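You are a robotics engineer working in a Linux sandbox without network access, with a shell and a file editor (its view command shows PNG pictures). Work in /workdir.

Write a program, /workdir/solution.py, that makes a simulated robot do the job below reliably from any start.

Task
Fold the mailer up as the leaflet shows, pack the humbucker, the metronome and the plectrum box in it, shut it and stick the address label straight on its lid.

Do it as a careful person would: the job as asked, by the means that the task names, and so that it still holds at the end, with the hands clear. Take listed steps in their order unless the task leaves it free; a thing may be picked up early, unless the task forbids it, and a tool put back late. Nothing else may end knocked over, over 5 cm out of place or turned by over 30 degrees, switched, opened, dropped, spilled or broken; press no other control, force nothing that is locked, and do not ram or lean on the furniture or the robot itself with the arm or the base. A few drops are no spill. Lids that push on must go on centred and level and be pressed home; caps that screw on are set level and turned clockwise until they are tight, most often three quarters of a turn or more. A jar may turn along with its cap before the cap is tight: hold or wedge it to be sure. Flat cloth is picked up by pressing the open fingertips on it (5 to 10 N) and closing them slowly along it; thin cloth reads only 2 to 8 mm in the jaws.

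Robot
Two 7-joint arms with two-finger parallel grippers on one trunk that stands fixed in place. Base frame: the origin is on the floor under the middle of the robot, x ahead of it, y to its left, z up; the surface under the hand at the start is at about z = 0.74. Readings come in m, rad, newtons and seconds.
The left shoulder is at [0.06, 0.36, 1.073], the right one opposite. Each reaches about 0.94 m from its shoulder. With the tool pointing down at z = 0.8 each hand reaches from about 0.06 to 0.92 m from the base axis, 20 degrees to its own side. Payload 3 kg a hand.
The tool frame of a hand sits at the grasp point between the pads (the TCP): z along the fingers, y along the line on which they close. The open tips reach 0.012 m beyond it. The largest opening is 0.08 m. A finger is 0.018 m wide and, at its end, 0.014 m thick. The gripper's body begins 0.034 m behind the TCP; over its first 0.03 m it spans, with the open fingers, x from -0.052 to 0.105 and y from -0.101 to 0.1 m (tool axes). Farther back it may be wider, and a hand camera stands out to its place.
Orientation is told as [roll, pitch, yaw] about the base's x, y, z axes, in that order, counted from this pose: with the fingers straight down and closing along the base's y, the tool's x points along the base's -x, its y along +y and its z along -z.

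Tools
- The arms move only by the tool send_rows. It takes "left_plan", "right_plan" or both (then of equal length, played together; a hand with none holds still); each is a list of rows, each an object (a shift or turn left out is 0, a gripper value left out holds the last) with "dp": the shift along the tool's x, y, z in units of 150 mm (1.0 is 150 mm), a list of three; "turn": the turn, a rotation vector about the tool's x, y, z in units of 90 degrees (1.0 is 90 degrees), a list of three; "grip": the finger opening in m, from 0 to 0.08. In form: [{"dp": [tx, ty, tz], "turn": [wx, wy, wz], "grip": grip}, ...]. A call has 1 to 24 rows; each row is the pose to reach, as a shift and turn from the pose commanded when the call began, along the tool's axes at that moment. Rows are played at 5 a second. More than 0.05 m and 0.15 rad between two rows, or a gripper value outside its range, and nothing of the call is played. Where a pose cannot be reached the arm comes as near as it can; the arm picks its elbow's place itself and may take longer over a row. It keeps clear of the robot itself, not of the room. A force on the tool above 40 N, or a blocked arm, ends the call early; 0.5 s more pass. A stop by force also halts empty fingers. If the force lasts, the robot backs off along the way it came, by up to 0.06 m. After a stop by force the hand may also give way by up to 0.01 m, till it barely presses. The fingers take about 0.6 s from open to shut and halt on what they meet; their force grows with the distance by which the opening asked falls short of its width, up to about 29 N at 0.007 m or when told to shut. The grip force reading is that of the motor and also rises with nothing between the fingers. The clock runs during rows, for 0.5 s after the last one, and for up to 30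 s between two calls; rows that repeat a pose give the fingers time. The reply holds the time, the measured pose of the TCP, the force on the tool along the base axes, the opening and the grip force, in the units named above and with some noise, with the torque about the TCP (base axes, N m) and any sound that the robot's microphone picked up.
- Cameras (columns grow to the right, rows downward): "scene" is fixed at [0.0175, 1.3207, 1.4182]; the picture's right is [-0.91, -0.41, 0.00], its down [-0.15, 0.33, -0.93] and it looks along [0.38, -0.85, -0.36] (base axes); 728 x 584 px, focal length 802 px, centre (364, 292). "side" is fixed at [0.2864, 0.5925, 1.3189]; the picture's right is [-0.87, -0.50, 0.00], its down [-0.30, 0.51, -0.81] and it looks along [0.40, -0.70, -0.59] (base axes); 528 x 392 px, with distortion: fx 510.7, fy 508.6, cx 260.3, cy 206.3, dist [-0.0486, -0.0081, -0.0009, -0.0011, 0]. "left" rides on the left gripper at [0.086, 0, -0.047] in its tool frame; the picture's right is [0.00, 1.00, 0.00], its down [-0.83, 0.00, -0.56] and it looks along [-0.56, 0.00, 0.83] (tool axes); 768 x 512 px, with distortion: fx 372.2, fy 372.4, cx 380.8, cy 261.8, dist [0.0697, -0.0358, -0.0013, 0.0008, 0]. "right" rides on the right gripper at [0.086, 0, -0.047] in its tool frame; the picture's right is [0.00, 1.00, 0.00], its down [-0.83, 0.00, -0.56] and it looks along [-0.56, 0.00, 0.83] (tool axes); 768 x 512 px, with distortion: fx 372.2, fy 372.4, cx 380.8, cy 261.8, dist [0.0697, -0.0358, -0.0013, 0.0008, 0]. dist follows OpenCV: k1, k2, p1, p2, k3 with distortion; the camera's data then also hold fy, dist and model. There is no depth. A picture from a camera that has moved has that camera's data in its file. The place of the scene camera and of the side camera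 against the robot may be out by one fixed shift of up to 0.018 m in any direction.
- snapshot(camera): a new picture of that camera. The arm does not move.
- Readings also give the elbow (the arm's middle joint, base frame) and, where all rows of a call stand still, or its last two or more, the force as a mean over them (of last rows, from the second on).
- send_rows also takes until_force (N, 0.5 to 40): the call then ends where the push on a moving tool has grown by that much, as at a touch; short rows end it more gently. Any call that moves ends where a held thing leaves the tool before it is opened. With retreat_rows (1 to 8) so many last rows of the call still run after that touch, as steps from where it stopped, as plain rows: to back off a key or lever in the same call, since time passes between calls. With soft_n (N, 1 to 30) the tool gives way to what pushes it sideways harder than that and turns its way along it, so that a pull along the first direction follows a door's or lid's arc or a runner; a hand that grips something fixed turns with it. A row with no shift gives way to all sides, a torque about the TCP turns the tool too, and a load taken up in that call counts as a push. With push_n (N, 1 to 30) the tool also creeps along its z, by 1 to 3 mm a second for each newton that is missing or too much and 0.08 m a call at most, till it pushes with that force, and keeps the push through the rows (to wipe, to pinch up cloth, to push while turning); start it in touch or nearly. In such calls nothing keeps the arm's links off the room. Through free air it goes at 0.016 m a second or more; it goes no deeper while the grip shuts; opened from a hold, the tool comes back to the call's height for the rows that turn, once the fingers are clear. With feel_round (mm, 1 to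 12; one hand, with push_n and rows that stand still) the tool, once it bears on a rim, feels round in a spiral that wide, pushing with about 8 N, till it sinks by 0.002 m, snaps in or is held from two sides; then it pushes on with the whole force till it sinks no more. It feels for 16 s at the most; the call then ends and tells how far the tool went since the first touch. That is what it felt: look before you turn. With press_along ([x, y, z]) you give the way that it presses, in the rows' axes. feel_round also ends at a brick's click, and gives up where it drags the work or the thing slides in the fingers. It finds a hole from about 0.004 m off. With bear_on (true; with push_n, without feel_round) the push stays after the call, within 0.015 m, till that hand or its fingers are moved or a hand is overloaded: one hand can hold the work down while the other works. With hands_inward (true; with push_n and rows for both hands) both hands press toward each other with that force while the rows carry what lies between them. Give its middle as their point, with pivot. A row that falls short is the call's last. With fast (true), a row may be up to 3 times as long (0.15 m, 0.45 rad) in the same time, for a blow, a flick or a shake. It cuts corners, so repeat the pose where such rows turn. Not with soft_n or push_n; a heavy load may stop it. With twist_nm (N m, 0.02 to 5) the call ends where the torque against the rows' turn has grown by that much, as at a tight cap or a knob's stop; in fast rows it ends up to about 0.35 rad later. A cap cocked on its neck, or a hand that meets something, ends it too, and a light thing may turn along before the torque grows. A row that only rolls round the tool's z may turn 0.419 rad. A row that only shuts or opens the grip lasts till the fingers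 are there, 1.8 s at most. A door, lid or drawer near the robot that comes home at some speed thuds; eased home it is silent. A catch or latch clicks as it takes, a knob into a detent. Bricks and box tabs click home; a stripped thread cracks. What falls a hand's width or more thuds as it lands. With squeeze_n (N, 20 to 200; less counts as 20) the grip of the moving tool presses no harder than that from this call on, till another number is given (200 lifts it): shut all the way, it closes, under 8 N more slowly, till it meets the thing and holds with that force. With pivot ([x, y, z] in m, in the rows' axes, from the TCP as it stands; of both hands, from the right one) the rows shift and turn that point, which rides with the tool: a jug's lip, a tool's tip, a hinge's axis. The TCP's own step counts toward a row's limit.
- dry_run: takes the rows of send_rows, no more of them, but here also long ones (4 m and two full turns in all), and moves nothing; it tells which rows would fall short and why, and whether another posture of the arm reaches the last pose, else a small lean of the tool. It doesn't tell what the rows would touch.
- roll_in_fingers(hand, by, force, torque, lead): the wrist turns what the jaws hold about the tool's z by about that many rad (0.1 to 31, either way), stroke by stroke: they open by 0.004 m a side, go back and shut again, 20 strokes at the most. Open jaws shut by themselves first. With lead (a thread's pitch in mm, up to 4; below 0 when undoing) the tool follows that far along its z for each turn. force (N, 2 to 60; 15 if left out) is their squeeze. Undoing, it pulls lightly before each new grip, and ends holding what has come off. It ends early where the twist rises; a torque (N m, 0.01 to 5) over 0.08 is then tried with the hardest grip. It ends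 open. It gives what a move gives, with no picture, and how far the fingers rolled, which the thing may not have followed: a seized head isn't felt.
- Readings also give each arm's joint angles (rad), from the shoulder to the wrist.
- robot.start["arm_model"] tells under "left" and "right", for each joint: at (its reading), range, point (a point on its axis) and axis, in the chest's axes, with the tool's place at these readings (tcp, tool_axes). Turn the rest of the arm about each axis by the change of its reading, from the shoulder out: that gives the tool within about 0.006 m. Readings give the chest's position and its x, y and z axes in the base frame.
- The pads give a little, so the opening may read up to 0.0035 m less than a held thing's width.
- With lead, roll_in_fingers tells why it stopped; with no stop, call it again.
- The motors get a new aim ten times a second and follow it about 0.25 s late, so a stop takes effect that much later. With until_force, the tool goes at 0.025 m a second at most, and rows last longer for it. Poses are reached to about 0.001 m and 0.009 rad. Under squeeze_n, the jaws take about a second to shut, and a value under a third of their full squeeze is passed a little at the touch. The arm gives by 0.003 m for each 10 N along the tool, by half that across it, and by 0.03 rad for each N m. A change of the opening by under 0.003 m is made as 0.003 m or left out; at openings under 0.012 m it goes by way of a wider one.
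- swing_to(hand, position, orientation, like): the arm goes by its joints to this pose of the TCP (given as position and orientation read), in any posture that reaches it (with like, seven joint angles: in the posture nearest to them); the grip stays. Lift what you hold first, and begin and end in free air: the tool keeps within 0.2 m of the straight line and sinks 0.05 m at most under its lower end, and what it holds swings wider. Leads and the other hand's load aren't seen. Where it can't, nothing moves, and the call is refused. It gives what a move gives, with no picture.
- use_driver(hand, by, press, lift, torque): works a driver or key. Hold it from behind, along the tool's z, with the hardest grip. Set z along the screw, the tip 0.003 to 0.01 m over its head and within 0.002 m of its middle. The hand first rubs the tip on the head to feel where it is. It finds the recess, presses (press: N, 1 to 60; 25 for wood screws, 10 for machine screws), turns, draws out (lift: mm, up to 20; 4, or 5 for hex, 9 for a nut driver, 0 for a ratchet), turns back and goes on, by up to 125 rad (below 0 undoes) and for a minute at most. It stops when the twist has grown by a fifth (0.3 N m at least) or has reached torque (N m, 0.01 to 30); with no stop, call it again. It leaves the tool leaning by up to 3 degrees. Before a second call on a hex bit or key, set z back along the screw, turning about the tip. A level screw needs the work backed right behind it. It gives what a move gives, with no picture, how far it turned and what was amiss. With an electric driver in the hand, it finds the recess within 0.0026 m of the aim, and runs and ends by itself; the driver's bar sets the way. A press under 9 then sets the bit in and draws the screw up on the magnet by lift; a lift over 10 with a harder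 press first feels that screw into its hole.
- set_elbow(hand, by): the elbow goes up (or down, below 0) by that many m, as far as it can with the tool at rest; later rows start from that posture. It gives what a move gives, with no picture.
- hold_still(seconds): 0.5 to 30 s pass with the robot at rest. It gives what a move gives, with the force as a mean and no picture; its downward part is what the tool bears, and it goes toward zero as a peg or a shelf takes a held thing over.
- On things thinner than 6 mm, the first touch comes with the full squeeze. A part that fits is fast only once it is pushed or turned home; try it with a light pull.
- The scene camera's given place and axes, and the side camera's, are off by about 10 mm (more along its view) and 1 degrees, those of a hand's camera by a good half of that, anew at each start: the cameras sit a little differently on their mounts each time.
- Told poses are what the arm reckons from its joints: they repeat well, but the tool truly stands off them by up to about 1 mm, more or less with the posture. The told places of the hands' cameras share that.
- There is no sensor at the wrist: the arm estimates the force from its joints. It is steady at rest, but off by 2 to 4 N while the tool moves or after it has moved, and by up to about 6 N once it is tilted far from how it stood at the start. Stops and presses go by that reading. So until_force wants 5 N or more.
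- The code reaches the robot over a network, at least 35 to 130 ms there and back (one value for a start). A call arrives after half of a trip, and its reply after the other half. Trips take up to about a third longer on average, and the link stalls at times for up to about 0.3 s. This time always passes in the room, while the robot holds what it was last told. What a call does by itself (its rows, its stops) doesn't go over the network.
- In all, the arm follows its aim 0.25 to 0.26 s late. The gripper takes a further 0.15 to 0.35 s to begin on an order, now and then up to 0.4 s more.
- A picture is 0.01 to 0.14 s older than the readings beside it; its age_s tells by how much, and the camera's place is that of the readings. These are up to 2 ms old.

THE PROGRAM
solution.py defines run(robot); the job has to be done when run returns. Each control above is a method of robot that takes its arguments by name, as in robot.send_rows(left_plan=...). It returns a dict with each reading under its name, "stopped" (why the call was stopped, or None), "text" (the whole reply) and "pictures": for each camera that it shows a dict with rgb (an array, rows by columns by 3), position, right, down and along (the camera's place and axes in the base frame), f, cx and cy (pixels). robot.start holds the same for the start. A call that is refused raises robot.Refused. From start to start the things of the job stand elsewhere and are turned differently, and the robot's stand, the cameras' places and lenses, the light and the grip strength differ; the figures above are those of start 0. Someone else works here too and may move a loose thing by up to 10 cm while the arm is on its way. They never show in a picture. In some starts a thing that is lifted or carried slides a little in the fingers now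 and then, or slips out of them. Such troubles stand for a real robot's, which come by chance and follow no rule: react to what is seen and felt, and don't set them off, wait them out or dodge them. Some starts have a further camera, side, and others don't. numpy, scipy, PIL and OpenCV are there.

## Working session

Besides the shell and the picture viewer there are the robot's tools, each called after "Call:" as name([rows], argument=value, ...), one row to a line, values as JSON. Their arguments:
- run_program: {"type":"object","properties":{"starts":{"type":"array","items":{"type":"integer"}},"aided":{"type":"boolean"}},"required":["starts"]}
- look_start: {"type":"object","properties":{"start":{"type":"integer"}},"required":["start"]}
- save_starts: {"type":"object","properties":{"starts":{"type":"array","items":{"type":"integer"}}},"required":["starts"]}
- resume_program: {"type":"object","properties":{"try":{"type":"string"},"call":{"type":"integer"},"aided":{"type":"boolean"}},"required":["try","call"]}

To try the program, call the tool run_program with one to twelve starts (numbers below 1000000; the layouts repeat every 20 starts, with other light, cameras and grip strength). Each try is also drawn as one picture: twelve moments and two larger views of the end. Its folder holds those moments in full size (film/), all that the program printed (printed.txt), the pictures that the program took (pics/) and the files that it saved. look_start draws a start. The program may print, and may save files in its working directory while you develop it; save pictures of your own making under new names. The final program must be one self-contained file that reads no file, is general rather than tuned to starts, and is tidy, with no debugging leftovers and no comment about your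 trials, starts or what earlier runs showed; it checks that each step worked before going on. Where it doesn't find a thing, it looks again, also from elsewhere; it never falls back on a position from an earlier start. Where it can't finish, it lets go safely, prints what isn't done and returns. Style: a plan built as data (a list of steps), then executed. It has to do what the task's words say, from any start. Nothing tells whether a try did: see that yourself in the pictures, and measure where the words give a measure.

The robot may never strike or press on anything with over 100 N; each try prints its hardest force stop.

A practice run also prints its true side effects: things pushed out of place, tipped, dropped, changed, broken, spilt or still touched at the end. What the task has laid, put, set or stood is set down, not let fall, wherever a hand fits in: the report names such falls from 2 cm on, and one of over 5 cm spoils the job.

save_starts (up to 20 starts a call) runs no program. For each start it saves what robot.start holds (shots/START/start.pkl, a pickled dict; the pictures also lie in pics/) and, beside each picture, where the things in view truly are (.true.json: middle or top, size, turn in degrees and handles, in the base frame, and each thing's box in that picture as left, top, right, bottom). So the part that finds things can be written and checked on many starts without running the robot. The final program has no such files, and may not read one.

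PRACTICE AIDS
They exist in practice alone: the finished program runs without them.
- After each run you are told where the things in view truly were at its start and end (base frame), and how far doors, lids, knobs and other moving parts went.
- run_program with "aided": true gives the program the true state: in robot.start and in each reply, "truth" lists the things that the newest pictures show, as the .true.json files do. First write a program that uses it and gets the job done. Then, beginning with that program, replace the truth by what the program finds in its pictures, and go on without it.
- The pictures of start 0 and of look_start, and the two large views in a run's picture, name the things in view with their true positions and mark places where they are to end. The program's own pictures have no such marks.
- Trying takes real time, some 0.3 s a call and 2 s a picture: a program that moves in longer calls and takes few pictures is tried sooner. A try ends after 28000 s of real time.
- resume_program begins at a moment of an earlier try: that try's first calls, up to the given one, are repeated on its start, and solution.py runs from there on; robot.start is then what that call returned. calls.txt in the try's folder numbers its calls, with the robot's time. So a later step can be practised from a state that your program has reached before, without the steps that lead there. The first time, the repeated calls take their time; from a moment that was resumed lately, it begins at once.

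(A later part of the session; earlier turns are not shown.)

View /workdir/v/m0.png

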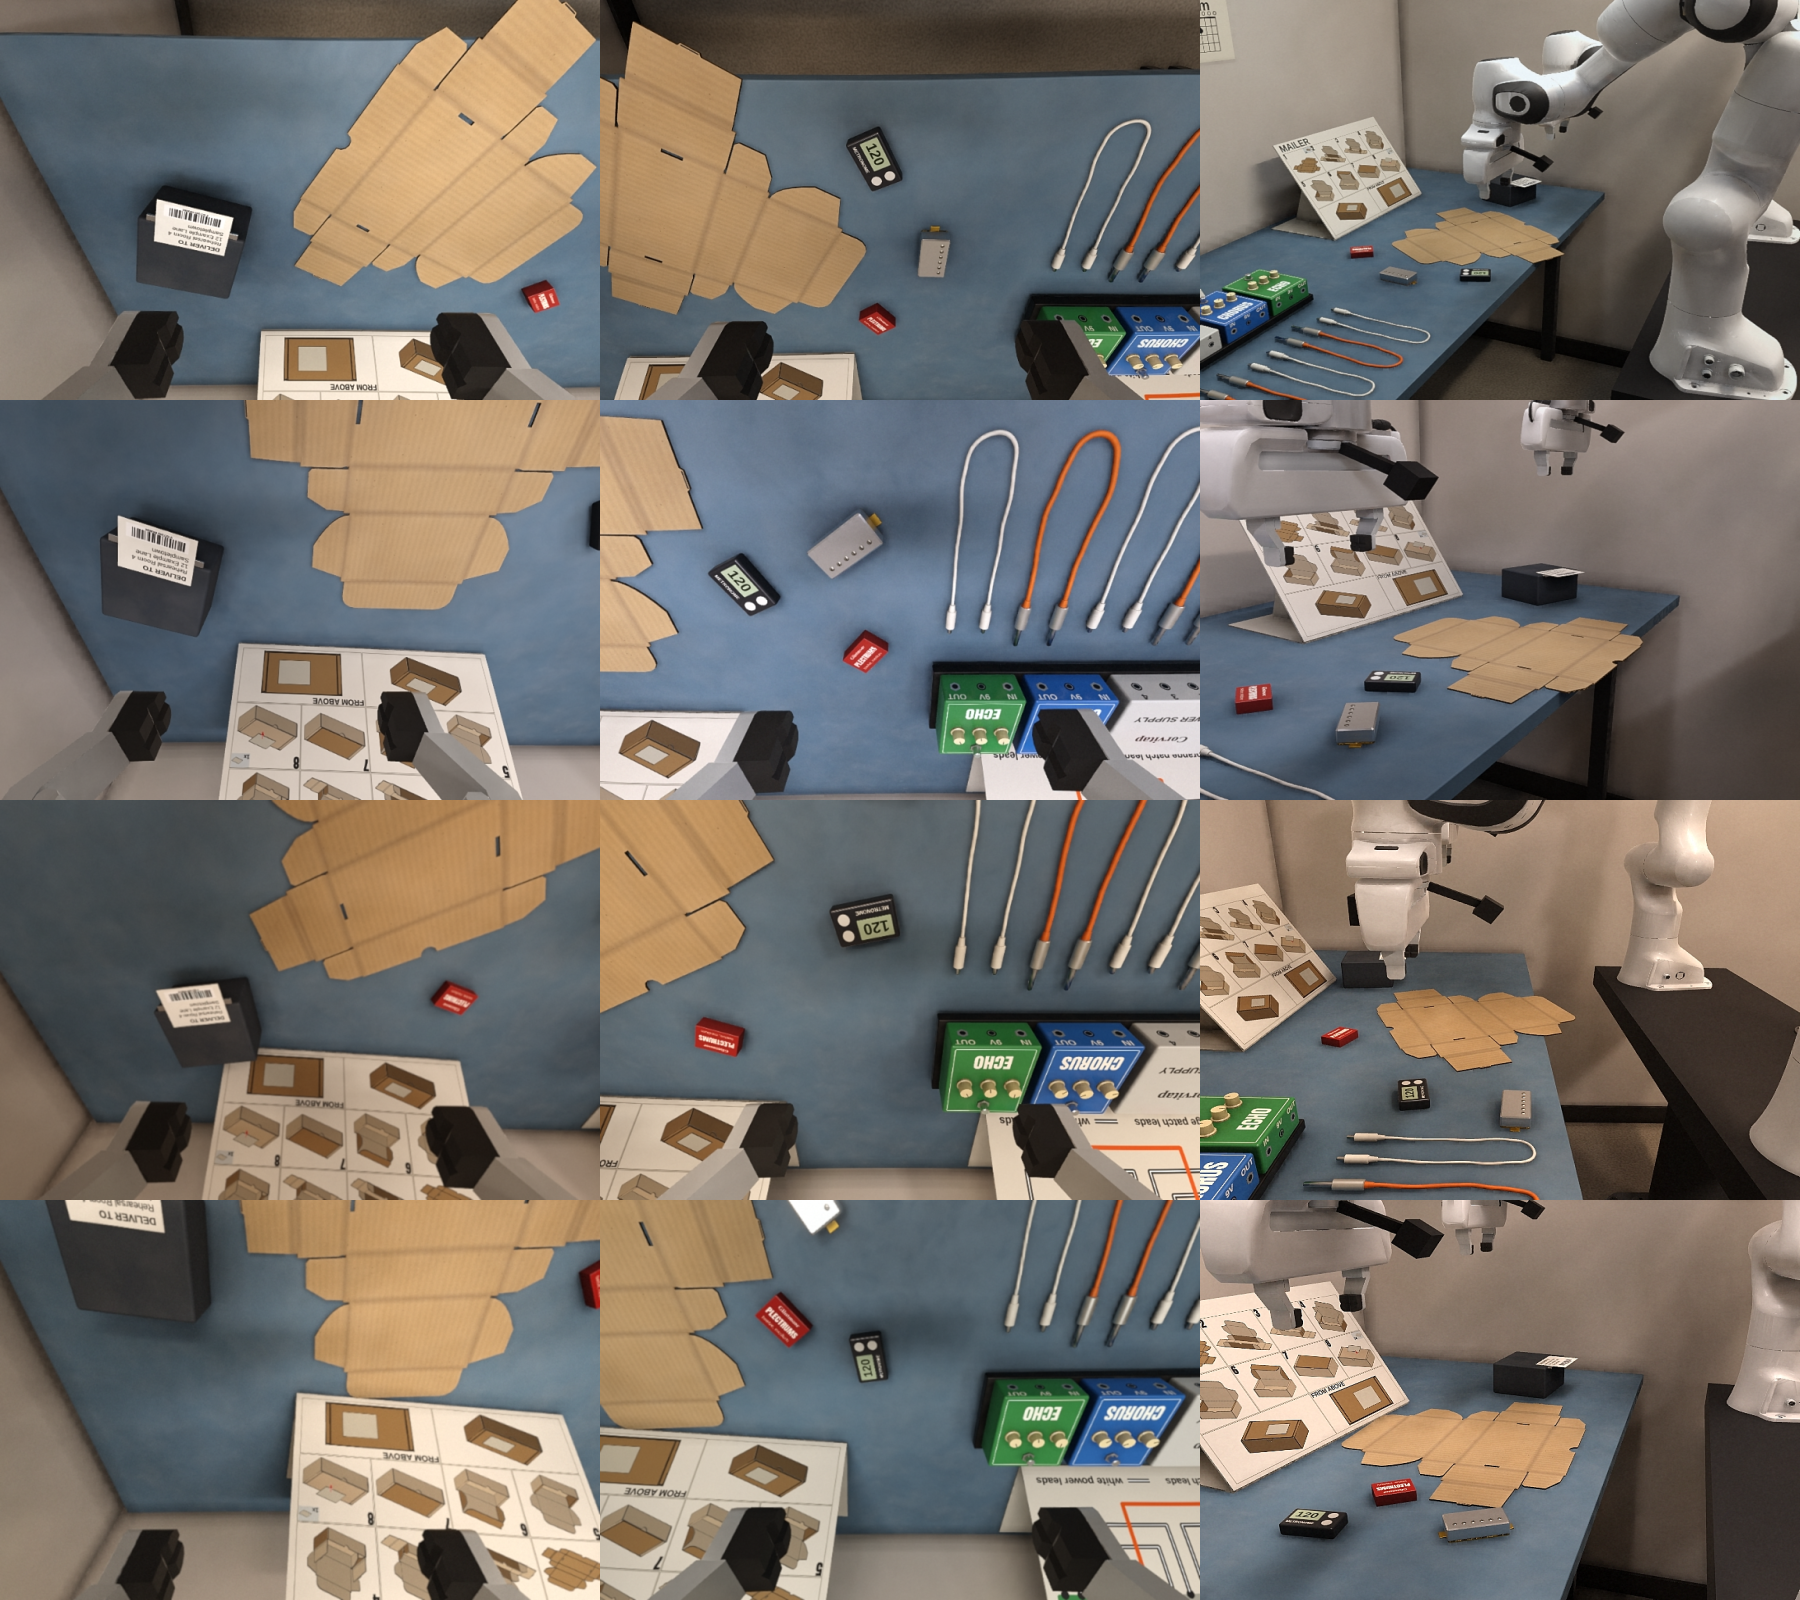

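```bash
cd /workdir; python3 -c "
import cv2,numpy as np
rows=[]
for k in range(4,20,4):
    rows.append(np.hstack([cv2.resize(cv2.imread(f'shots/{s}/pics/000_scene.png'),(480,384),interpolation=cv2.INTER_AREA) for s in range(k,k+4)]))
cv2.imwrite(f'v/sc.png',np.vstack(rows))
"; cat shots/*/pics/*.true.json | grep -o '"name": "[^"]*"' | sort | uniq -c
```

```text
     80 "name": "address label"
     80 "name": "humbucker"
     48 "name": "label feeder"
     16 "name": "leaflet"
     44 "name": "mailer back wall"
     24 "name": "mailer front wall"
     80 "name": "mailer inside"
     24 "name": "mailer left back ear"
     36 "name": "mailer left front ear"
     44 "name": "mailer left inner wall"
     20 "name": "mailer left lid wing"
     40 "name": "mailer left outer wall"
     40 "name": "mailer left wall top"
     40 "name": "mailer lid"
     48 "name": "mailer right back ear"
     24 "name": "mailer right front ear"
     28 "name": "mailer right inner wall"
     48 "name": "mailer right lid wing"
     40 "name": "mailer right outer wall"
     36 "name": "mailer right wall top"
     36 "name": "mailer tuck flap"
     80 "name": "mailer"
     80 "name": "metronome"
     12 "name": "patch lead"
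     24 "name": "patch plug"
     80 "name": "plectrum box"
     40 "name": "power lead"
     88 "name": "power plug"
```

View /workdir/v/sc.png

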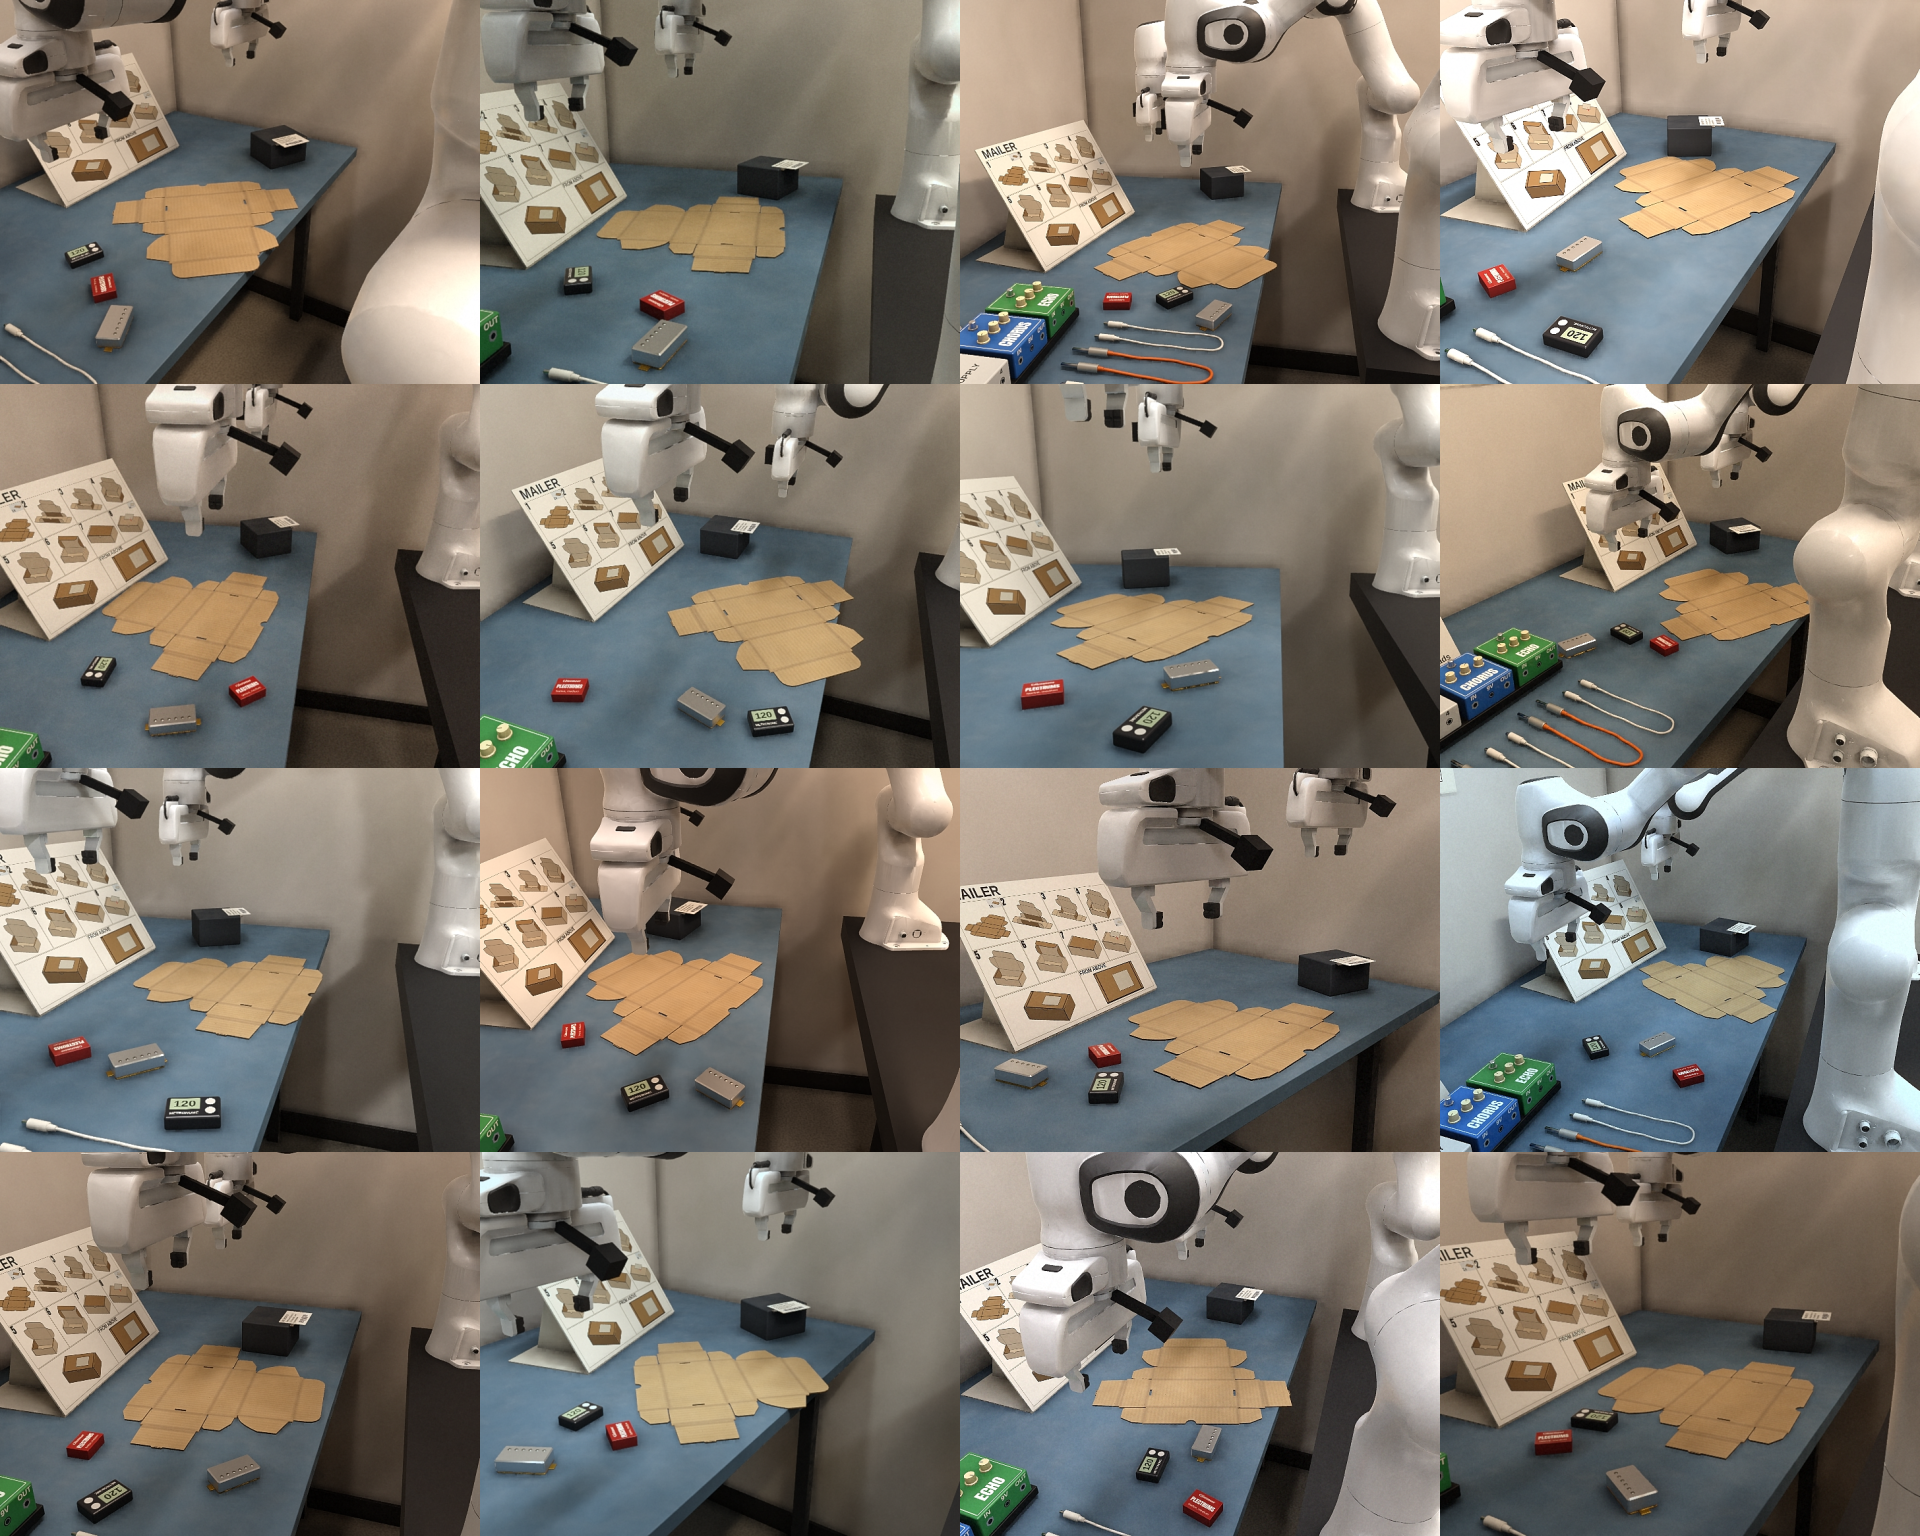

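```bash
cd /workdir; mkdir -p dev; cat > dev/base.py <<'E'
import math, os, pickle, time
import numpy as np, cv2
from scipy.spatial.transform import Rotation as Rot, Slerp

DOWN = np.diag([-1.0, 1.0, -1.0])
def rx(a): return Rot.from_rotvec([a,0,0]).as_matrix()
def ry(a): return Rot.from_rotvec([0,a,0]).as_matrix()
def rz(a): return Rot.from_rotvec([0,0,a]).as_matrix()
def rpy2R(o): return Rot.from_euler('xyz', o).as_matrix() @ DOWN
def R2rpy(R): return Rot.from_matrix(R @ DOWN).as_euler('xyz')
d2r = math.radians
E
cat > dev/e1.py <<'E'
def run(robot):
    s = robot.start
    print(os.getcwd(), os.listdir('.'))
    print([m for m in dir(robot) if not m.startswith('_')])
    print(s.get('truth'))
    def swing(h,p,R):
        try:
            r = robot.swing_to(hand=h, position=list(map(float,p)), orientation=list(map(float,R2rpy(R))))
            print(r['text'])
        except robot.Refused as e:
            print('refused', e)
    # leaflet
    swing('left',[0.5,0.35,1.05],DOWN)
    swing('right',[0.68,-0.08,0.95],ry(d2r(-30))@DOWN)
    r=robot.snapshot(camera='right'); print(r['text'])
    swing('right',[0.72,-0.08,0.92],ry(d2r(-90))@DOWN)
    r=robot.snapshot(camera='right')
    swing('right',[0.72,-0.08,1.0],ry(d2r(-90))@DOWN)
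    r=robot.snapshot(camera='right')
    swing('right',[0.62,0.0,1.0],ry(d2r(34))@DOWN)
    r=robot.snapshot(camera='right')
    r=robot.send_rows(right_plan=[{'dp':[0,0,0.1]}]); print(r['text'], r['pictures'].keys())
    r=robot.dry_run(right_plan=[{'dp':[0,0,0.1]},{'dp':[0,4,0.1]}]); print(r)
E
cat dev/base.py dev/e1.py > solution.py
```

```text
(no output)
```

Call:
run_program(starts=[1], aided=true)

```text
start 1: the program ran to its end; ended at 18 s after 11 calls; force stops 0; side effects: none; picture: runs/002_start1/film.png
truly, at the start (base frame, m): mailer middle [0.521, -0.018, 0.741], turned -91.0 degrees; humbucker middle [0.586, 0.333, 0.75], turned 125.0 degrees; mailer inside top [0.525, -0.018, 0.743], turned -91.0 degrees; metronome middle [0.635, 0.217, 0.749], turned 26.0 degrees; plectrum box middle [0.737, 0.342, 0.749], turned 141.0 degrees; address label middle [0.647, -0.33, 0.816], turned -109.0 degrees; power lead middle [0.575, 0.472, 0.742]; power plug middle [0.687, 0.451, 0.745], turned 90.0 degrees; power plug middle [0.687, 0.493, 0.745], turned 90.0 degrees; patch lead middle [0.573, 0.558, 0.743]; patch plug middle [0.694, 0.537, 0.746], turned 90.0 degrees; mailer right back ear middle [0.594, -0.137, 0.741], turned to 0.0 degrees (shut 90.0, open 0.0); mailer right wall top middle [0.517, -0.172, 0.741], turned to 0.0 degrees (shut 90.0, open 0.0); mailer right inner wall middle [0.516, -0.201, 0.741], turned to 0.0 degrees (shut 90.0, open 0.0); mailer right lid wing middle [0.673, -0.128, 0.741], turned to 0.0 degrees (shut 90.0, open 0.0); patch plug middle [0.694, 0.579, 0.746], turned 90.0 degrees
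truly, at the end (base frame, m): mailer middle [0.521, -0.018, 0.741], turned -91.0 degrees; humbucker middle [0.586, 0.333, 0.75], turned 125.0 degrees; mailer inside top [0.525, -0.018, 0.743], turned -91.0 degrees; metronome middle [0.635, 0.217, 0.749], turned 26.0 degrees; plectrum box middle [0.737, 0.342, 0.749], turned 141.0 degrees; address label middle [0.647, -0.33, 0.816], turned -109.0 degrees; mailer back wall middle [0.599, -0.02, 0.741], turned to -0.0 degrees (shut 90.0, open 0.0); mailer lid middle [0.675, -0.022, 0.741], turned to -0.0 degrees (shut 90.0, open 0.0); mailer left back ear middle [0.601, 0.098, 0.741], turned to 0.0 degrees (shut 90.0, open 0.0); mailer left lid wing middle [0.679, 0.084, 0.741], turned to 0.0 degrees (shut 90.0, open 0.0); mailer right back ear middle [0.594, -0.137, 0.741], turned to 0.0 degrees (shut 90.0, open 0.0); mailer tuck flap middle [0.748, -0.024, 0.741], turned to -0.0 degrees (shut 90.0, open 0.0); mailer left outer wall middle [0.524, 0.107, 0.741], turned to -0.0 degrees (shut 90.0, open 0.0); mailer right lid wing middle [0.673, -0.128, 0.741], turned to 0.0 degrees (shut 90.0, open 0.0); mailer left wall top middle [0.525, 0.137, 0.741], turned to 0.0 degrees (shut 90.0, open 0.0); mailer front wall middle [0.443, -0.016, 0.741], turned to -0.0 degrees (shut 90.0, open 0.0)
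truly, parts that move: mailer right back ear turns from 90 (shut) to 0 (open) degrees: 0 at the start, 0 to 0 on the way, 0 at the end; mailer right wall top turns from 90 (shut) to 0 (open) degrees: 0 at the start, 0 to 0 on the way, 0 at the end; mailer right inner wall turns from 90 (shut) to 0 (open) degrees: 0 at the start, 0 to 0 on the way, 0 at the end; mailer right lid wing turns from 90 (shut) to 0 (open) degrees: 0 at the start, 0 to 0 on the way, 0 at the end; mailer right outer wall turns from 90 (shut) to 0 (open) degrees: -0 at the start, -0 to -0 on the way, -0 at the end; mailer back wall turns from 90 (shut) to 0 (open) degrees: -0 at the start, -0 to -0 on the way, -0 at the end; mailer right front ear turns from 90 (shut) to 0 (open) degrees: -0 at the start, -0 to -0 on the way, -0 at the end; mailer left inner wall turns from 90 (shut) to 0 (open) degrees: 0 at the start, 0 to 0 on the way, 0 at the end
, -0.018, 0.743], 'size': [0.152, 0.076], 'yaw': -91.0}, {'name': 'metronome', 'centre': [0.635, 0.217, 0.749], 'size': [0.064, 0.04, 0.018], 'yaw': 26.0, 'tilt': 0, 'foot_top_z': [0.74, 0.758]}, {'name': 'plectrum box', 'centre': [0.737, 0.342, 0.749], 'size': [0.05, 0.038, 0.018], 'yaw': 141.0, 'tilt': 0, 'foot_top_z': [0.74, 0.758]}, {'name': 'address label', 'centre': [0.647, -0.33, 0.816], 'size': [0.08, 0.06, 0.0], 'yaw': -109.0, 'tilt': 0, 'foot_top_z': [0.815, 0.816]}, {'name': 'mailer back wall', 'centre': [0.599, -0.02, 0.741], 'moves': 'turns', 'axis': [-0.03, -1.0, 0.0], 'pivot': [0.572, -0.019, 0.741], 'now': -0.0, 'shut_open': [90.0, 0.0]}, {'name': 'mailer lid', 'centre': [0.675, -0.022, 0.741], 'moves': 'turns', 'axis': [-0.03, -1.0, 0.0], 'pivot': [0.625, -0.02, 0.741], 'now': -0.0, 'shut_open': [90.0, 0.0]}, {'name': 'mailer left back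 ear', 'centre': [0.601, 0.098, 0.741], 'handles': [[0.597, 0.115, 0.741]], 'moves': 'turns', 'axis': [1.0, -0.03, 0.0], 'pivot': [0.602, 0.075, 0.741], 'now': 0.0, 'shut_open': [90.0, 0.0]}, {'name': 'mailer left lid wing', 'centre': [0.679, 0.084, 0.741], 'handles': [[0.69, 0.101, 0.741]], 'moves': 'turns', 'axis': [1.0, -0.03, 0.0], 'pivot': [0.676, 0.065, 0.741], 'now': 0.0, 'shut_open': [90.0, 0.0]}, {'name': 'mailer right back ear', 'centre': [0.594, -0.137, 0.741], 'handles': [[0.59, -0.154, 0.741]], 'moves': 'turns', 'axis': [-1.0, 0.03, 0.0], 'pivot': [0.597, -0.115, 0.741], 'now': 0.0, 'shut_open': [90.0, 0.0]}, {'name': 'mailer tuck flap', 'centre': [0.748, -0.024, 0.741], 'handles': [[0.763, -0.024, 0.741]], 'moves': 'turns', 'axis': [-0.03, -1.0, 0.0], 'pivot': [0.725, -0.023, 0.741], 'now': -0.0, 'shut_open': [90.0, 0.0]}, {'name': 'mailer left outer wall', 'centre': [0.524, 0.107, 0.741], 'moves': 'turns', 'axis': [1.0, -0.03, 0.0], 'pivot': [0.523, 0.081, 0.741], 'now': -0.0, 'shut_open': [90.0, 0.0]}, {'name': 'mailer right lid wing', 'centre': [0.673, -0.128, 0.741], 'handles': [[0.684, -0.145, 0.741]], 'moves': 'turns', 'axis': [-1.0, 0.03, 0.0], 'pivot': [0.671, -0.109, 0.741], 'now': 0.0, 'shut_open': [90.0, 0.0]}, {'name': 'mailer left wall top', 'centre': [0.525, 0.137, 0.741], 'moves': 'turns', 'axis': [1.0, -0.03, 0.0], 'pivot': [0.525, 0.134, 0.741], 'now': 0.0, 'shut_open': [90.0, 0.0]}, {'name': 'mailer front wall', 'centre': [0.443, -0.016, 0.741], 'moves': 'turns', 'axis': [0.03, 1.0, 0.0], 'pivot': [0.469, -0.016, 0.741], 'now': -0.0, 'shut_open': [90.0, 0.0]}], 'pictures': {}}
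```

```bash
cd /workdir; ls -R runs | head -60; cut -c1-600 runs/002_start1/printed.txt | head -150; cat runs/002_start1/calls.txt
```

```text
runs:
002_start1

runs/002_start1:
calls.txt
film
film.png
pics
printed.txt
solution.py

runs/002_start1/film:
00_0s.png
01_0s.png
02_10s.png
03_10s.png
04_10s.png
05_10s.png
06_17s.png
07_17s.png
08_17s.png
09_17s.png
10_18s.png
11_18s.png

runs/002_start1/pics:
000_left.json
000_left.png
000_right.json
000_right.png
000_scene.json
000_scene.png
000_side.json
000_side.png
003_right.json
003_right.png
006_right.json
006_right.png
008_right.json
008_right.png
011_right.json
011_right.png
/workdir/runs/002_start1 ['.link', 'solution.py', 'printed.txt', 'pics']
['Refused', 'start']
[{'name': 'mailer', 'centre': [0.521, -0.018, 0.741], 'size': [0.196, 0.103, 0.003], 'yaw': -91.0, 'tilt': 0, 'foot_top_z': [0.74, 0.743]}, {'name': 'humbucker', 'centre': [0.586, 0.333, 0.75], 'size': [0.084, 0.038, 0.021], 'yaw': 125.0, 'tilt': 0, 'foot_top_z': [0.74, 0.761]}, {'name': 'mailer inside', 'top': [0.525, -0.018, 0.743], 'size': [0.152, 0.076], 'yaw': -91.0}, {'name': 'metronome', 'centre': [0.635, 0.217, 0.749], 'size': [0.064, 0.04, 0.018], 'yaw': 26.0, 'tilt': 0, 'foot_top_z': [0.74, 0.758]}, {'name': 'plectrum box', 'centre': [0.737, 0.342, 0.749], 'size': [0.05, 0.038, 0.018
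time: 1.2
left_position: [0.5002, 0.3497, 1.0503]
left_orientation: [0.0, -0.002, 0.003]
left_ft_force: [-0.1, 0.0, -0.6]
left_ft_torque: [0.09, -0.03, -0.16]
left_gripper_width: 0.08
left_gripper_force: 0.0
left_joint angles: [-0.017, -0.298, 0.04, 2.452, 0.014, 0.986, 0.016]
left_elbow: [0.0459, 0.3559, 1.399]
right_position: [0.6014, -0.1825, 1.058]
right_orientation: [0.0, 0.0, 0.0]
right_ft_force: [0.2, 0.4, -0.2]
right_ft_torque: [-0.03, -0.03, 0.01]
right_gripper_width: 0.08
right_gripper_force: 0.1
right_joint angles: [0.234, 0.079, 0.086, 2.005, -0.007, 1.058, 0.323]
right_elbow: [0.1619, -0.3281, 1.3821]
chest position: [0.0, -0.0003, 1.0729]
chest axes: [[1.0, 0.0001, -0.0001], [-0.0001, 1.0, 0.0], [0.0001, 0.0, 1.0]]
time: 2.9
left_position: [0.4998, 0.3502, 1.0503]
left_orientation: [0.0, 0.0, 0.001]
left_ft_force: [-0.8, -0.4, 0.3]
left_ft_torque: [0.1, -0.14, -0.11]
left_gripper_width: 0.08
left_gripper_force: 0.0
left_joint angles: [-0.017, -0.298, 0.038, 2.45, 0.014, 0.99, 0.014]
left_elbow: [0.0459, 0.3568, 1.399]
right_position: [0.6802, -0.0801, 0.9498]
right_orientation: [0.002, -0.525, -0.002]
right_ft_force: [-0.6, -1.2, 1.6]
right_ft_torque: [0.27, -0.13, -0.12]
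right_gripper_width: 0.08
right_gripper_force: 0.0
right_joint angles: [0.358, 0.398, 0.051, 2.0, -0.719, 0.33, 1.038]
right_elbow: [0.244, -0.287, 1.3331]
chest position: [-0.0001, -0.0001, 1.0729]
chest axes: [[1.0, 0.0001, 0.0], [-0.0001, 1.0, 0.0], [0.0, 0.0, 1.0]]
taken
solution.py:27: UserWarning: Gimbal lock detected. Setting third angle to zero since it is not possible to uniquely determine all angles.
  swing('right',[0.72,-0.08,0.92],ry(d2r(-90))@DOWN)
time: 9.7
left_position: [0.4999, 0.3499, 1.0503]
left_orientation: [0.0, 0.0, 0.001]
left_ft_force: [-0.6, 1.1, 0.2]
left_ft_torque: [-0.08, -0.01, -0.03]
left_gripper_width: 0.08
left_gripper_force: 0.1
left_joint angles: [-0.017, -0.298, 0.04, 2.45, 0.014, 0.99, 0.014]
left_elbow: [0.0459, 0.3563, 1.3989]
right_position: [0.7203, -0.0793, 0.92]
right_orientation: [-1.864, -1.567, 1.862]
right_ft_force: [-2.6, -0.6, -0.3]
right_ft_torque: [0.18, -0.46, 0.07]
right_gripper_width: 0.08
right_gripper_force: 0.1
right_joint angles: [0.639, 0.609, -0.133, 1.974, -2.524, 1.058, -3.395]
right_elbow: [0.266, -0.221, 1.2851]
chest position: [-0.0001, -0.0002, 1.0729]
chest axes: [[1.0, 0.0, 0.0], [0.0, 1.0, 0.0], [0.0, 0.0, 1.0]]
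solution.py:29: UserWarning: Gimbal lock detected. Setting third angle to zero since it is not possible to uniquely determine all angles.
  swing('right',[0.72,-0.08,1.0],ry(d2r(-90))@DOWN)
time: 10.7
left_position: [0.4999, 0.3499, 1.0503]
left_orientation: [0.0, 0.0, 0.001]
left_ft_force: [-1.2, 1.6, 0.5]
left_ft_torque: [-0.14, -0.07, -0.1]
left_gripper_width: 0.08
left_gripper_force: 0.0
left_joint angles: [-0.017, -0.298, 0.038, 2.45, 0.014, 0.99, 0.014]
left_elbow: [0.0459, 0.3569, 1.3989]
right_position: [0.7199, -0.0799, 1.0001]
right_orientation: [-1.312, -1.569, 1.309]
right_ft_force: [-1.8, -0.1, -0.8]
right_ft_torque: [0.21, -0.56, 0.03]
right_gripper_width: 0.08
right_gripper_force: 0.0
right_joint angles: [0.648, 0.44, -0.155, 2.009, -2.499, 0.944, -3.482]
right_elbow: [0.2341, -0.2451, 1.324]
chest position: [-0.0001, -0.0002, 1.0729]
chest axes: [[1.0, 0.0, 0.0], [0.0, 1.0, 0.0], [0.0, 0.0, 1.0]]
time: 17.1
left_position: [0.4999, 0.3502, 1.0502]
left_orientation: [0.0, 0.0, 0.001]
left_ft_force: [0.7, 2.2, -0.5]
left_ft_torque: [-0.25, -0.05, 0.0]
left_gripper_width: 0.08
left_gripper_force: 0.1
left_joint angles: [-0.017, -0.298, 0.038, 2.45, 0.014, 0.99, 0.014]
left_elbow: [0.0459, 0.3569, 1.3989]
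right_position: [0.6202, 0.0004, 1.0002]
right_orientation: [0.004, 0.593, 0.004]
right_ft_force: [0.1, 1.4, 0.0]
right_ft_torque: [0.16, -0.18, 0.0]
right_gripper_width: 0.08
right_gripper_force: 0.0
right_joint angles: [0.178, 0.96, 0.616, 0.89, -0.134, 1.883, 0.677]
right_elbow: [0.3439, -0.2598, 1.1991]
chest position: [-0.0001, 0.0, 1.0729]
chest axes: [[1.0, 0.0, 0.0], [0.0, 1.0, -0.0002], [0.0, 0.0002, 1.0]]
time: 17.9
left_position: [0.4999, 0.35, 1.0503]
left_orientation: [0.0, 0.0, 0.001]
left_ft_force: [0.8, 2.0, -0.5]
left_ft_torque: [-0.23, -0.03, 0.0]
left_gripper_width: 0.08
left_gripper_force: 0.0
left_joint angles: [-0.017, -0.298, 0.038, 2.45, 0.014, 0.99, 0.014]
left_elbow: [0.0459, 0.3569, 1.3989]
right_position: [0.612, -0.0007, 0.9877]
right_orientation: [0.004, 0.593, 0.004]
right_ft_force: [0.1, 0.4, -1.0]
right_ft_torque: [0.16, -0.07, 0.03]
right_gripper_width: 0.08
right_gripper_force: 0.0
right_joint angles: [0.147, 0.92, 0.621, 1.004, -0.124, 1.817, 0.677]
right_elbow: [0.342, -0.2699, 1.211]
right joints allow a turn about the tool's z of: [1.571, -4.538]
chest position: [-0.0001, -0.0002, 1.0729]
chest axes: [[1.0, 0.0, 0.0], [0.0, 1.0, 0.0], [0.0, 0.0, 1.0]] dict_keys([])
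{'stopped': None, 'text': 'right hand would fall short: row 2 (row 2: the arm is stretched; short by 0.527 m and 0.0 rad; no clear posture reaches the last pose from here)', 'right hand would fall short': 'row 2 (row 2: the arm is stretched; short by 0.527 m and 0.0 rad; no clear posture reaches the last pose from here)', 'truth': [{'name': 'mailer', 'centre': [0.521, -0.018, 0.741], 'size': [0.196, 0.103, 0.003], 'yaw': -91.0, 'tilt': 0, 'foot_top_z': [0.74, 0.743]}, {'name': 'humbucker', 'centre': [0.586, 0.333, 0.75], 'size': [0.084, 0.038, 0.021], 'yaw': 125.0, 'tilt': 0, 'foot_top_z': [0.
1 1.2 s swing_to
2 2.9 s swing_to
3 3.0 s snapshot
4 9.7 s swing_to
5 9.7 s snapshot
6 10.7 s swing_to
7 10.8 s snapshot
8 17.1 s swing_to
9 17.1 s snapshot
10 17.9 s send_rows
11 17.9 s dry_run
```

View /workdir/runs/002_start1/film.png

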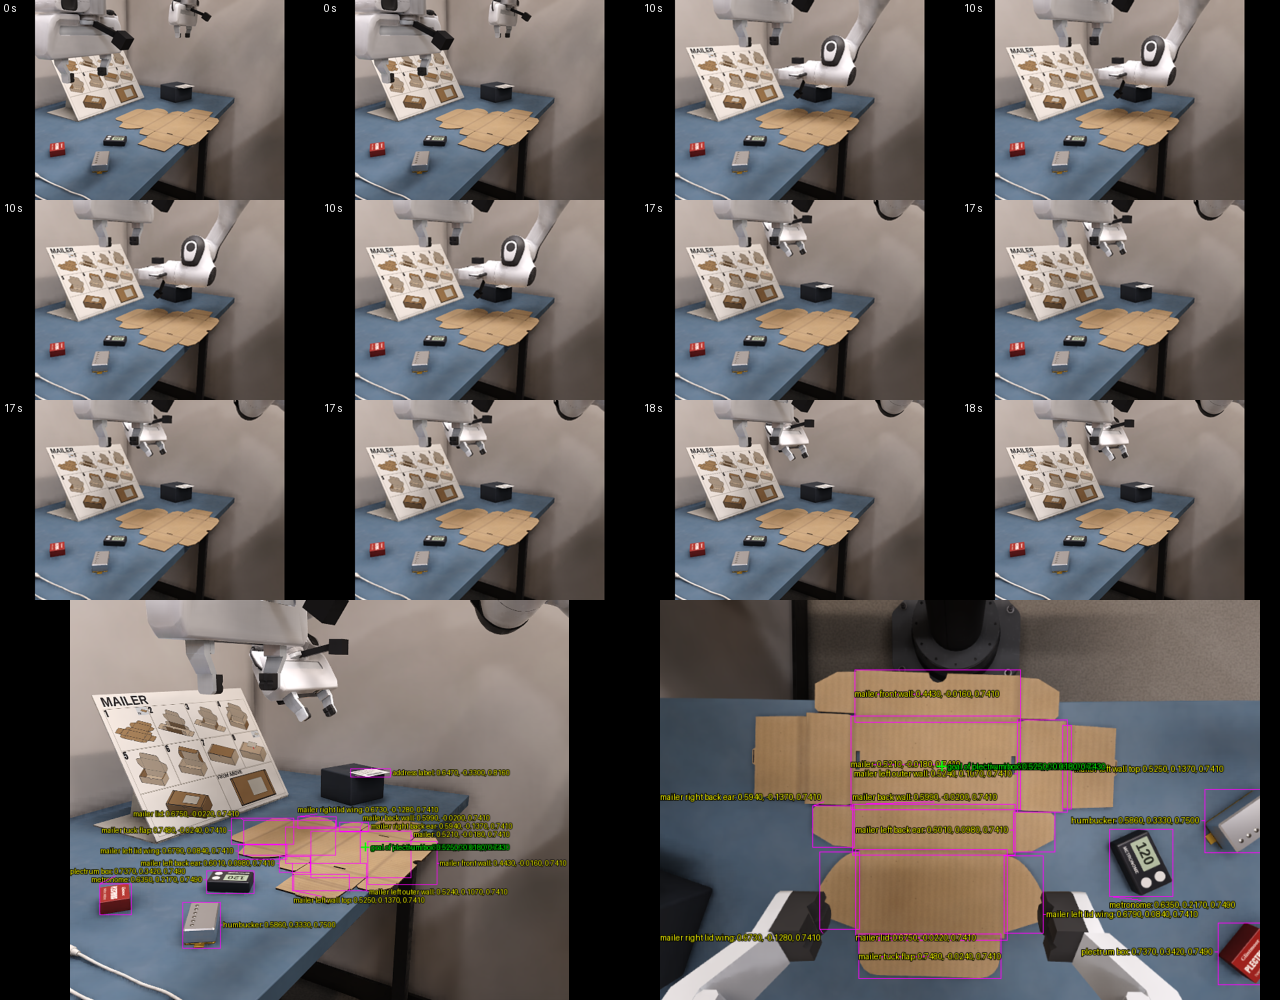

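```bash
cd /workdir; python3 -c "
import cv2,numpy as np
p='runs/002_start1/pics/'
a=[cv2.imread(p+f'{k}_right.png') for k in ['003','006','008','011']]
a=[x[::-1,::-1] for x in a]
cv2.imwrite('v/a.png',np.vstack([np.hstack(a[:2]),np.hstack(a[2:])]))
"
```

```text
(no output)
```

View /workdir/v/a.png

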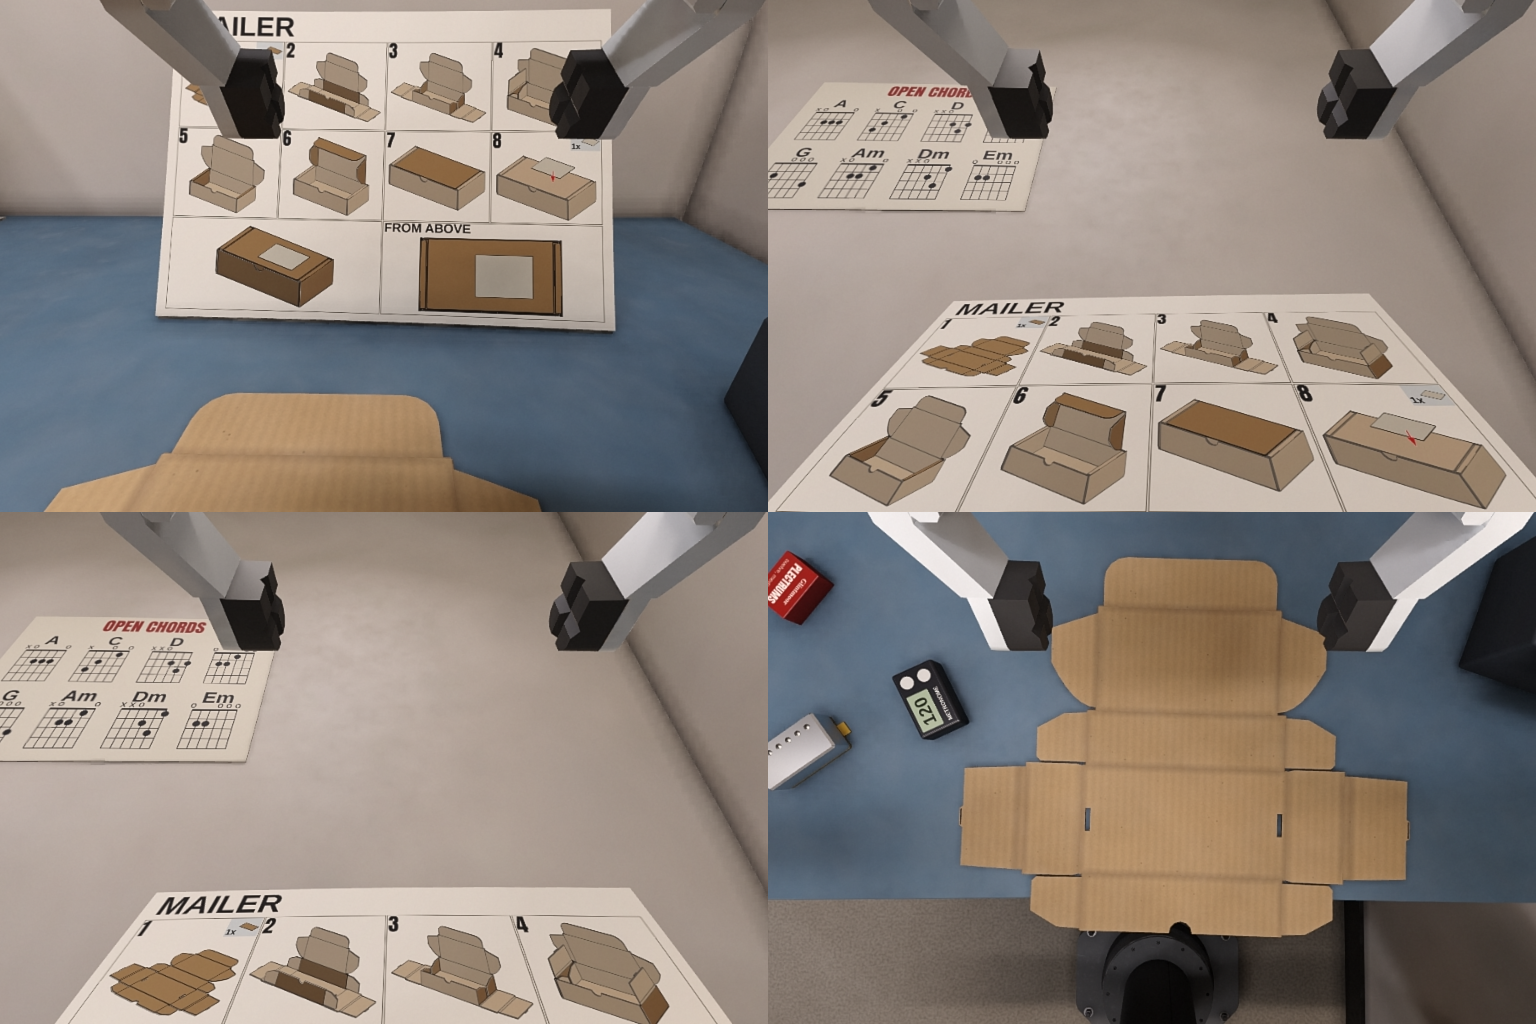

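```bash
cd /workdir; cat > dev/geomfit.py <<'E'
import json,glob,numpy as np,collections
D=collections.defaultdict(list)
for s in range(20):
    T={}
    for f in glob.glob(f'shots/{s}/pics/*.true.json'):
        for t in json.load(open(f))['things']: T.setdefault(t['name'],t)
    m=T['mailer'];c=np.array(m['centre']);a=np.radians(m['yaw'])
    R=np.array([[np.cos(a),np.sin(a),0],[-np.sin(a),np.cos(a),0],[0,0,1]])
    for n,t in T.items():
        if 'moves' in t:
            h=t.get('handles',[t['centre']])[0]
            D[n].append(np.r_[R@(np.array(t['pivot'])-c),R@(np.array(t['centre'])-c),R@(np.array(h)-c),R@np.array(t['axis'])/1000])
        if n=='mailer inside': D[n].append(np.r_[R@(np.array(t['top'])-c),[0]*9])
np.set_printoptions(precision=1,suppress=True,linewidth=200)
for n in sorted(D): print(f'{n:26s}',len(D[n]),np.mean(D[n],0)*1000)
E
python3 dev/geomfit.py
cat > dev/e2.py <<'E'
def run(robot):
    def swing(h,p,R,like=None):
        try:
            kw={} if like is None else {'like':like}
            r = robot.swing_to(hand=h, position=list(map(float,p)), orientation=list(map(float,R2rpy(R))),**kw)
            print(h,r[h+'_position'],r[h+'_orientation'],r[h+'_joint angles'])
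        except robot.Refused as e:
            print('refused', e)
    swing('left',[0.5,0.35,1.05],DOWN)
    swing('right',[0.76,-0.08,0.86],ry(d2r(-25))@DOWN)
    r=robot.snapshot(camera='right')
    swing('right',[0.80,-0.12,1.0],ry(d2r(-20))@DOWN)
    r=robot.snapshot(camera='right')
    swing('right',[0.80,0.04,1.0],ry(d2r(-20))@DOWN)
    r=robot.snapshot(camera='right')
    swing('right',[0.6,-0.12,0.80],ry(d2r(34))@DOWN)
    r=robot.snapshot(camera='right')
    swing('right',[0.74,-0.08,0.80],ry(d2r(20))@DOWN)
    r=robot.snapshot(camera='right')
    swing('right',[0.55,-0.12,0.80],ry(d2r(34))@DOWN)
    r=robot.snapshot(camera='right')
    swing('right',[0.55,-0.2,1.0],DOWN)
    swing('right',[0.55,0.0,0.90],DOWN)
    swing('left',[0.55,0.20,0.93],rz(d2r(-90))@ry(d2r(-40))@DOWN)
    r=robot.snapshot(camera='left')
    robot.snapshot(camera='scene');robot.snapshot(camera='side')
    swing('right',[0.55,0.0,0.90],rz(d2r(90))@DOWN)
    r=robot.snapshot(camera='left')
    robot.snapshot(camera='scene');robot.snapshot(camera='side')
    robot.send_rows(right_plan=[{'grip':0.0}]*3)
    r=robot.snapshot(camera='left')
    r=robot.snapshot(camera='right')
E
cat dev/base.py dev/e2.py > solution.py
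```

```text
mailer back wall           11 [-0.1 51.7  0.  -0.1 78.2  0.  -0.1 78.2  0.   1.   0.   0. ]
mailer front wall          6 [  0.2 -51.5   0.    0.1 -77.7   0.    0.1 -77.7   0.   -1.    0.    0. ]
mailer inside              20 [-0.1  4.   2.   0.   0.   0.   0.   0.   0.   0.   0.   0. ]
mailer left back ear       6 [ -94.9   78.5    0.  -117.5   76.3    0.  -134.5   72.4    0.    -0.     1.     0. ]
mailer left front ear      9 [ -94.9  -78.4    0.  -117.4  -76.2    0.  -134.6  -72.4    0.     0.     1.     0. ]
mailer left inner wall     11 [-158.     0.2    0.  -183.7    0.2    0.  -201.9    0.2    0.     0.     1.     0. ]
mailer left lid wing       5 [ -87.1  152.8    0.  -106.4  155.2    0.  -123.4  166.     0.    -0.     1.     0. ]
mailer left outer wall     10 [ -98.3    0.2    0.  -124.9    0.1    0.  -124.9    0.1    0.    -0.     1.     0. ]
mailer left wall top       10 [-151.1    0.3    0.  -154.7    0.1    0.  -154.7    0.1    0.    -0.     1.     0. ]
mailer lid                 10 [ -0.1 104.4   0.   -0.1 154.6   0.   -0.1 154.6   0.    1.    0.    0. ]
mailer right back ear      12 [ 95.1  78.6   0.  117.2  76.4   0.  134.6  72.6   0.   -0.   -1.    0. ]
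mailer right front ear     6 [ 95.3 -78.3   0.  117.4 -75.8   0.  134.8 -72.3   0.    0.   -1.    0. ]
mailer right inner wall    7 [158.1   0.1   0.  183.7  -0.1   0.  202.4  -0.1   0.   -0.   -1.    0. ]
mailer right lid wing      12 [ 87.  152.8   0.  106.1 155.    0.  123.1 165.8   0.   -0.   -1.    0. ]
mailer right outer wall    10 [ 98.3   0.3   0.  125.2   0.4   0.  125.2   0.4   0.    0.   -1.    0. ]
mailer right wall top      9 [151.2   0.1   0.  154.7  -0.    0.  154.7  -0.    0.   -0.   -1.    0. ]
mailer tuck flap           9 [ -0.3 204.1   0.   -0.1 227.4   0.   -0.  242.4   0.    1.    0.    0. ]
```

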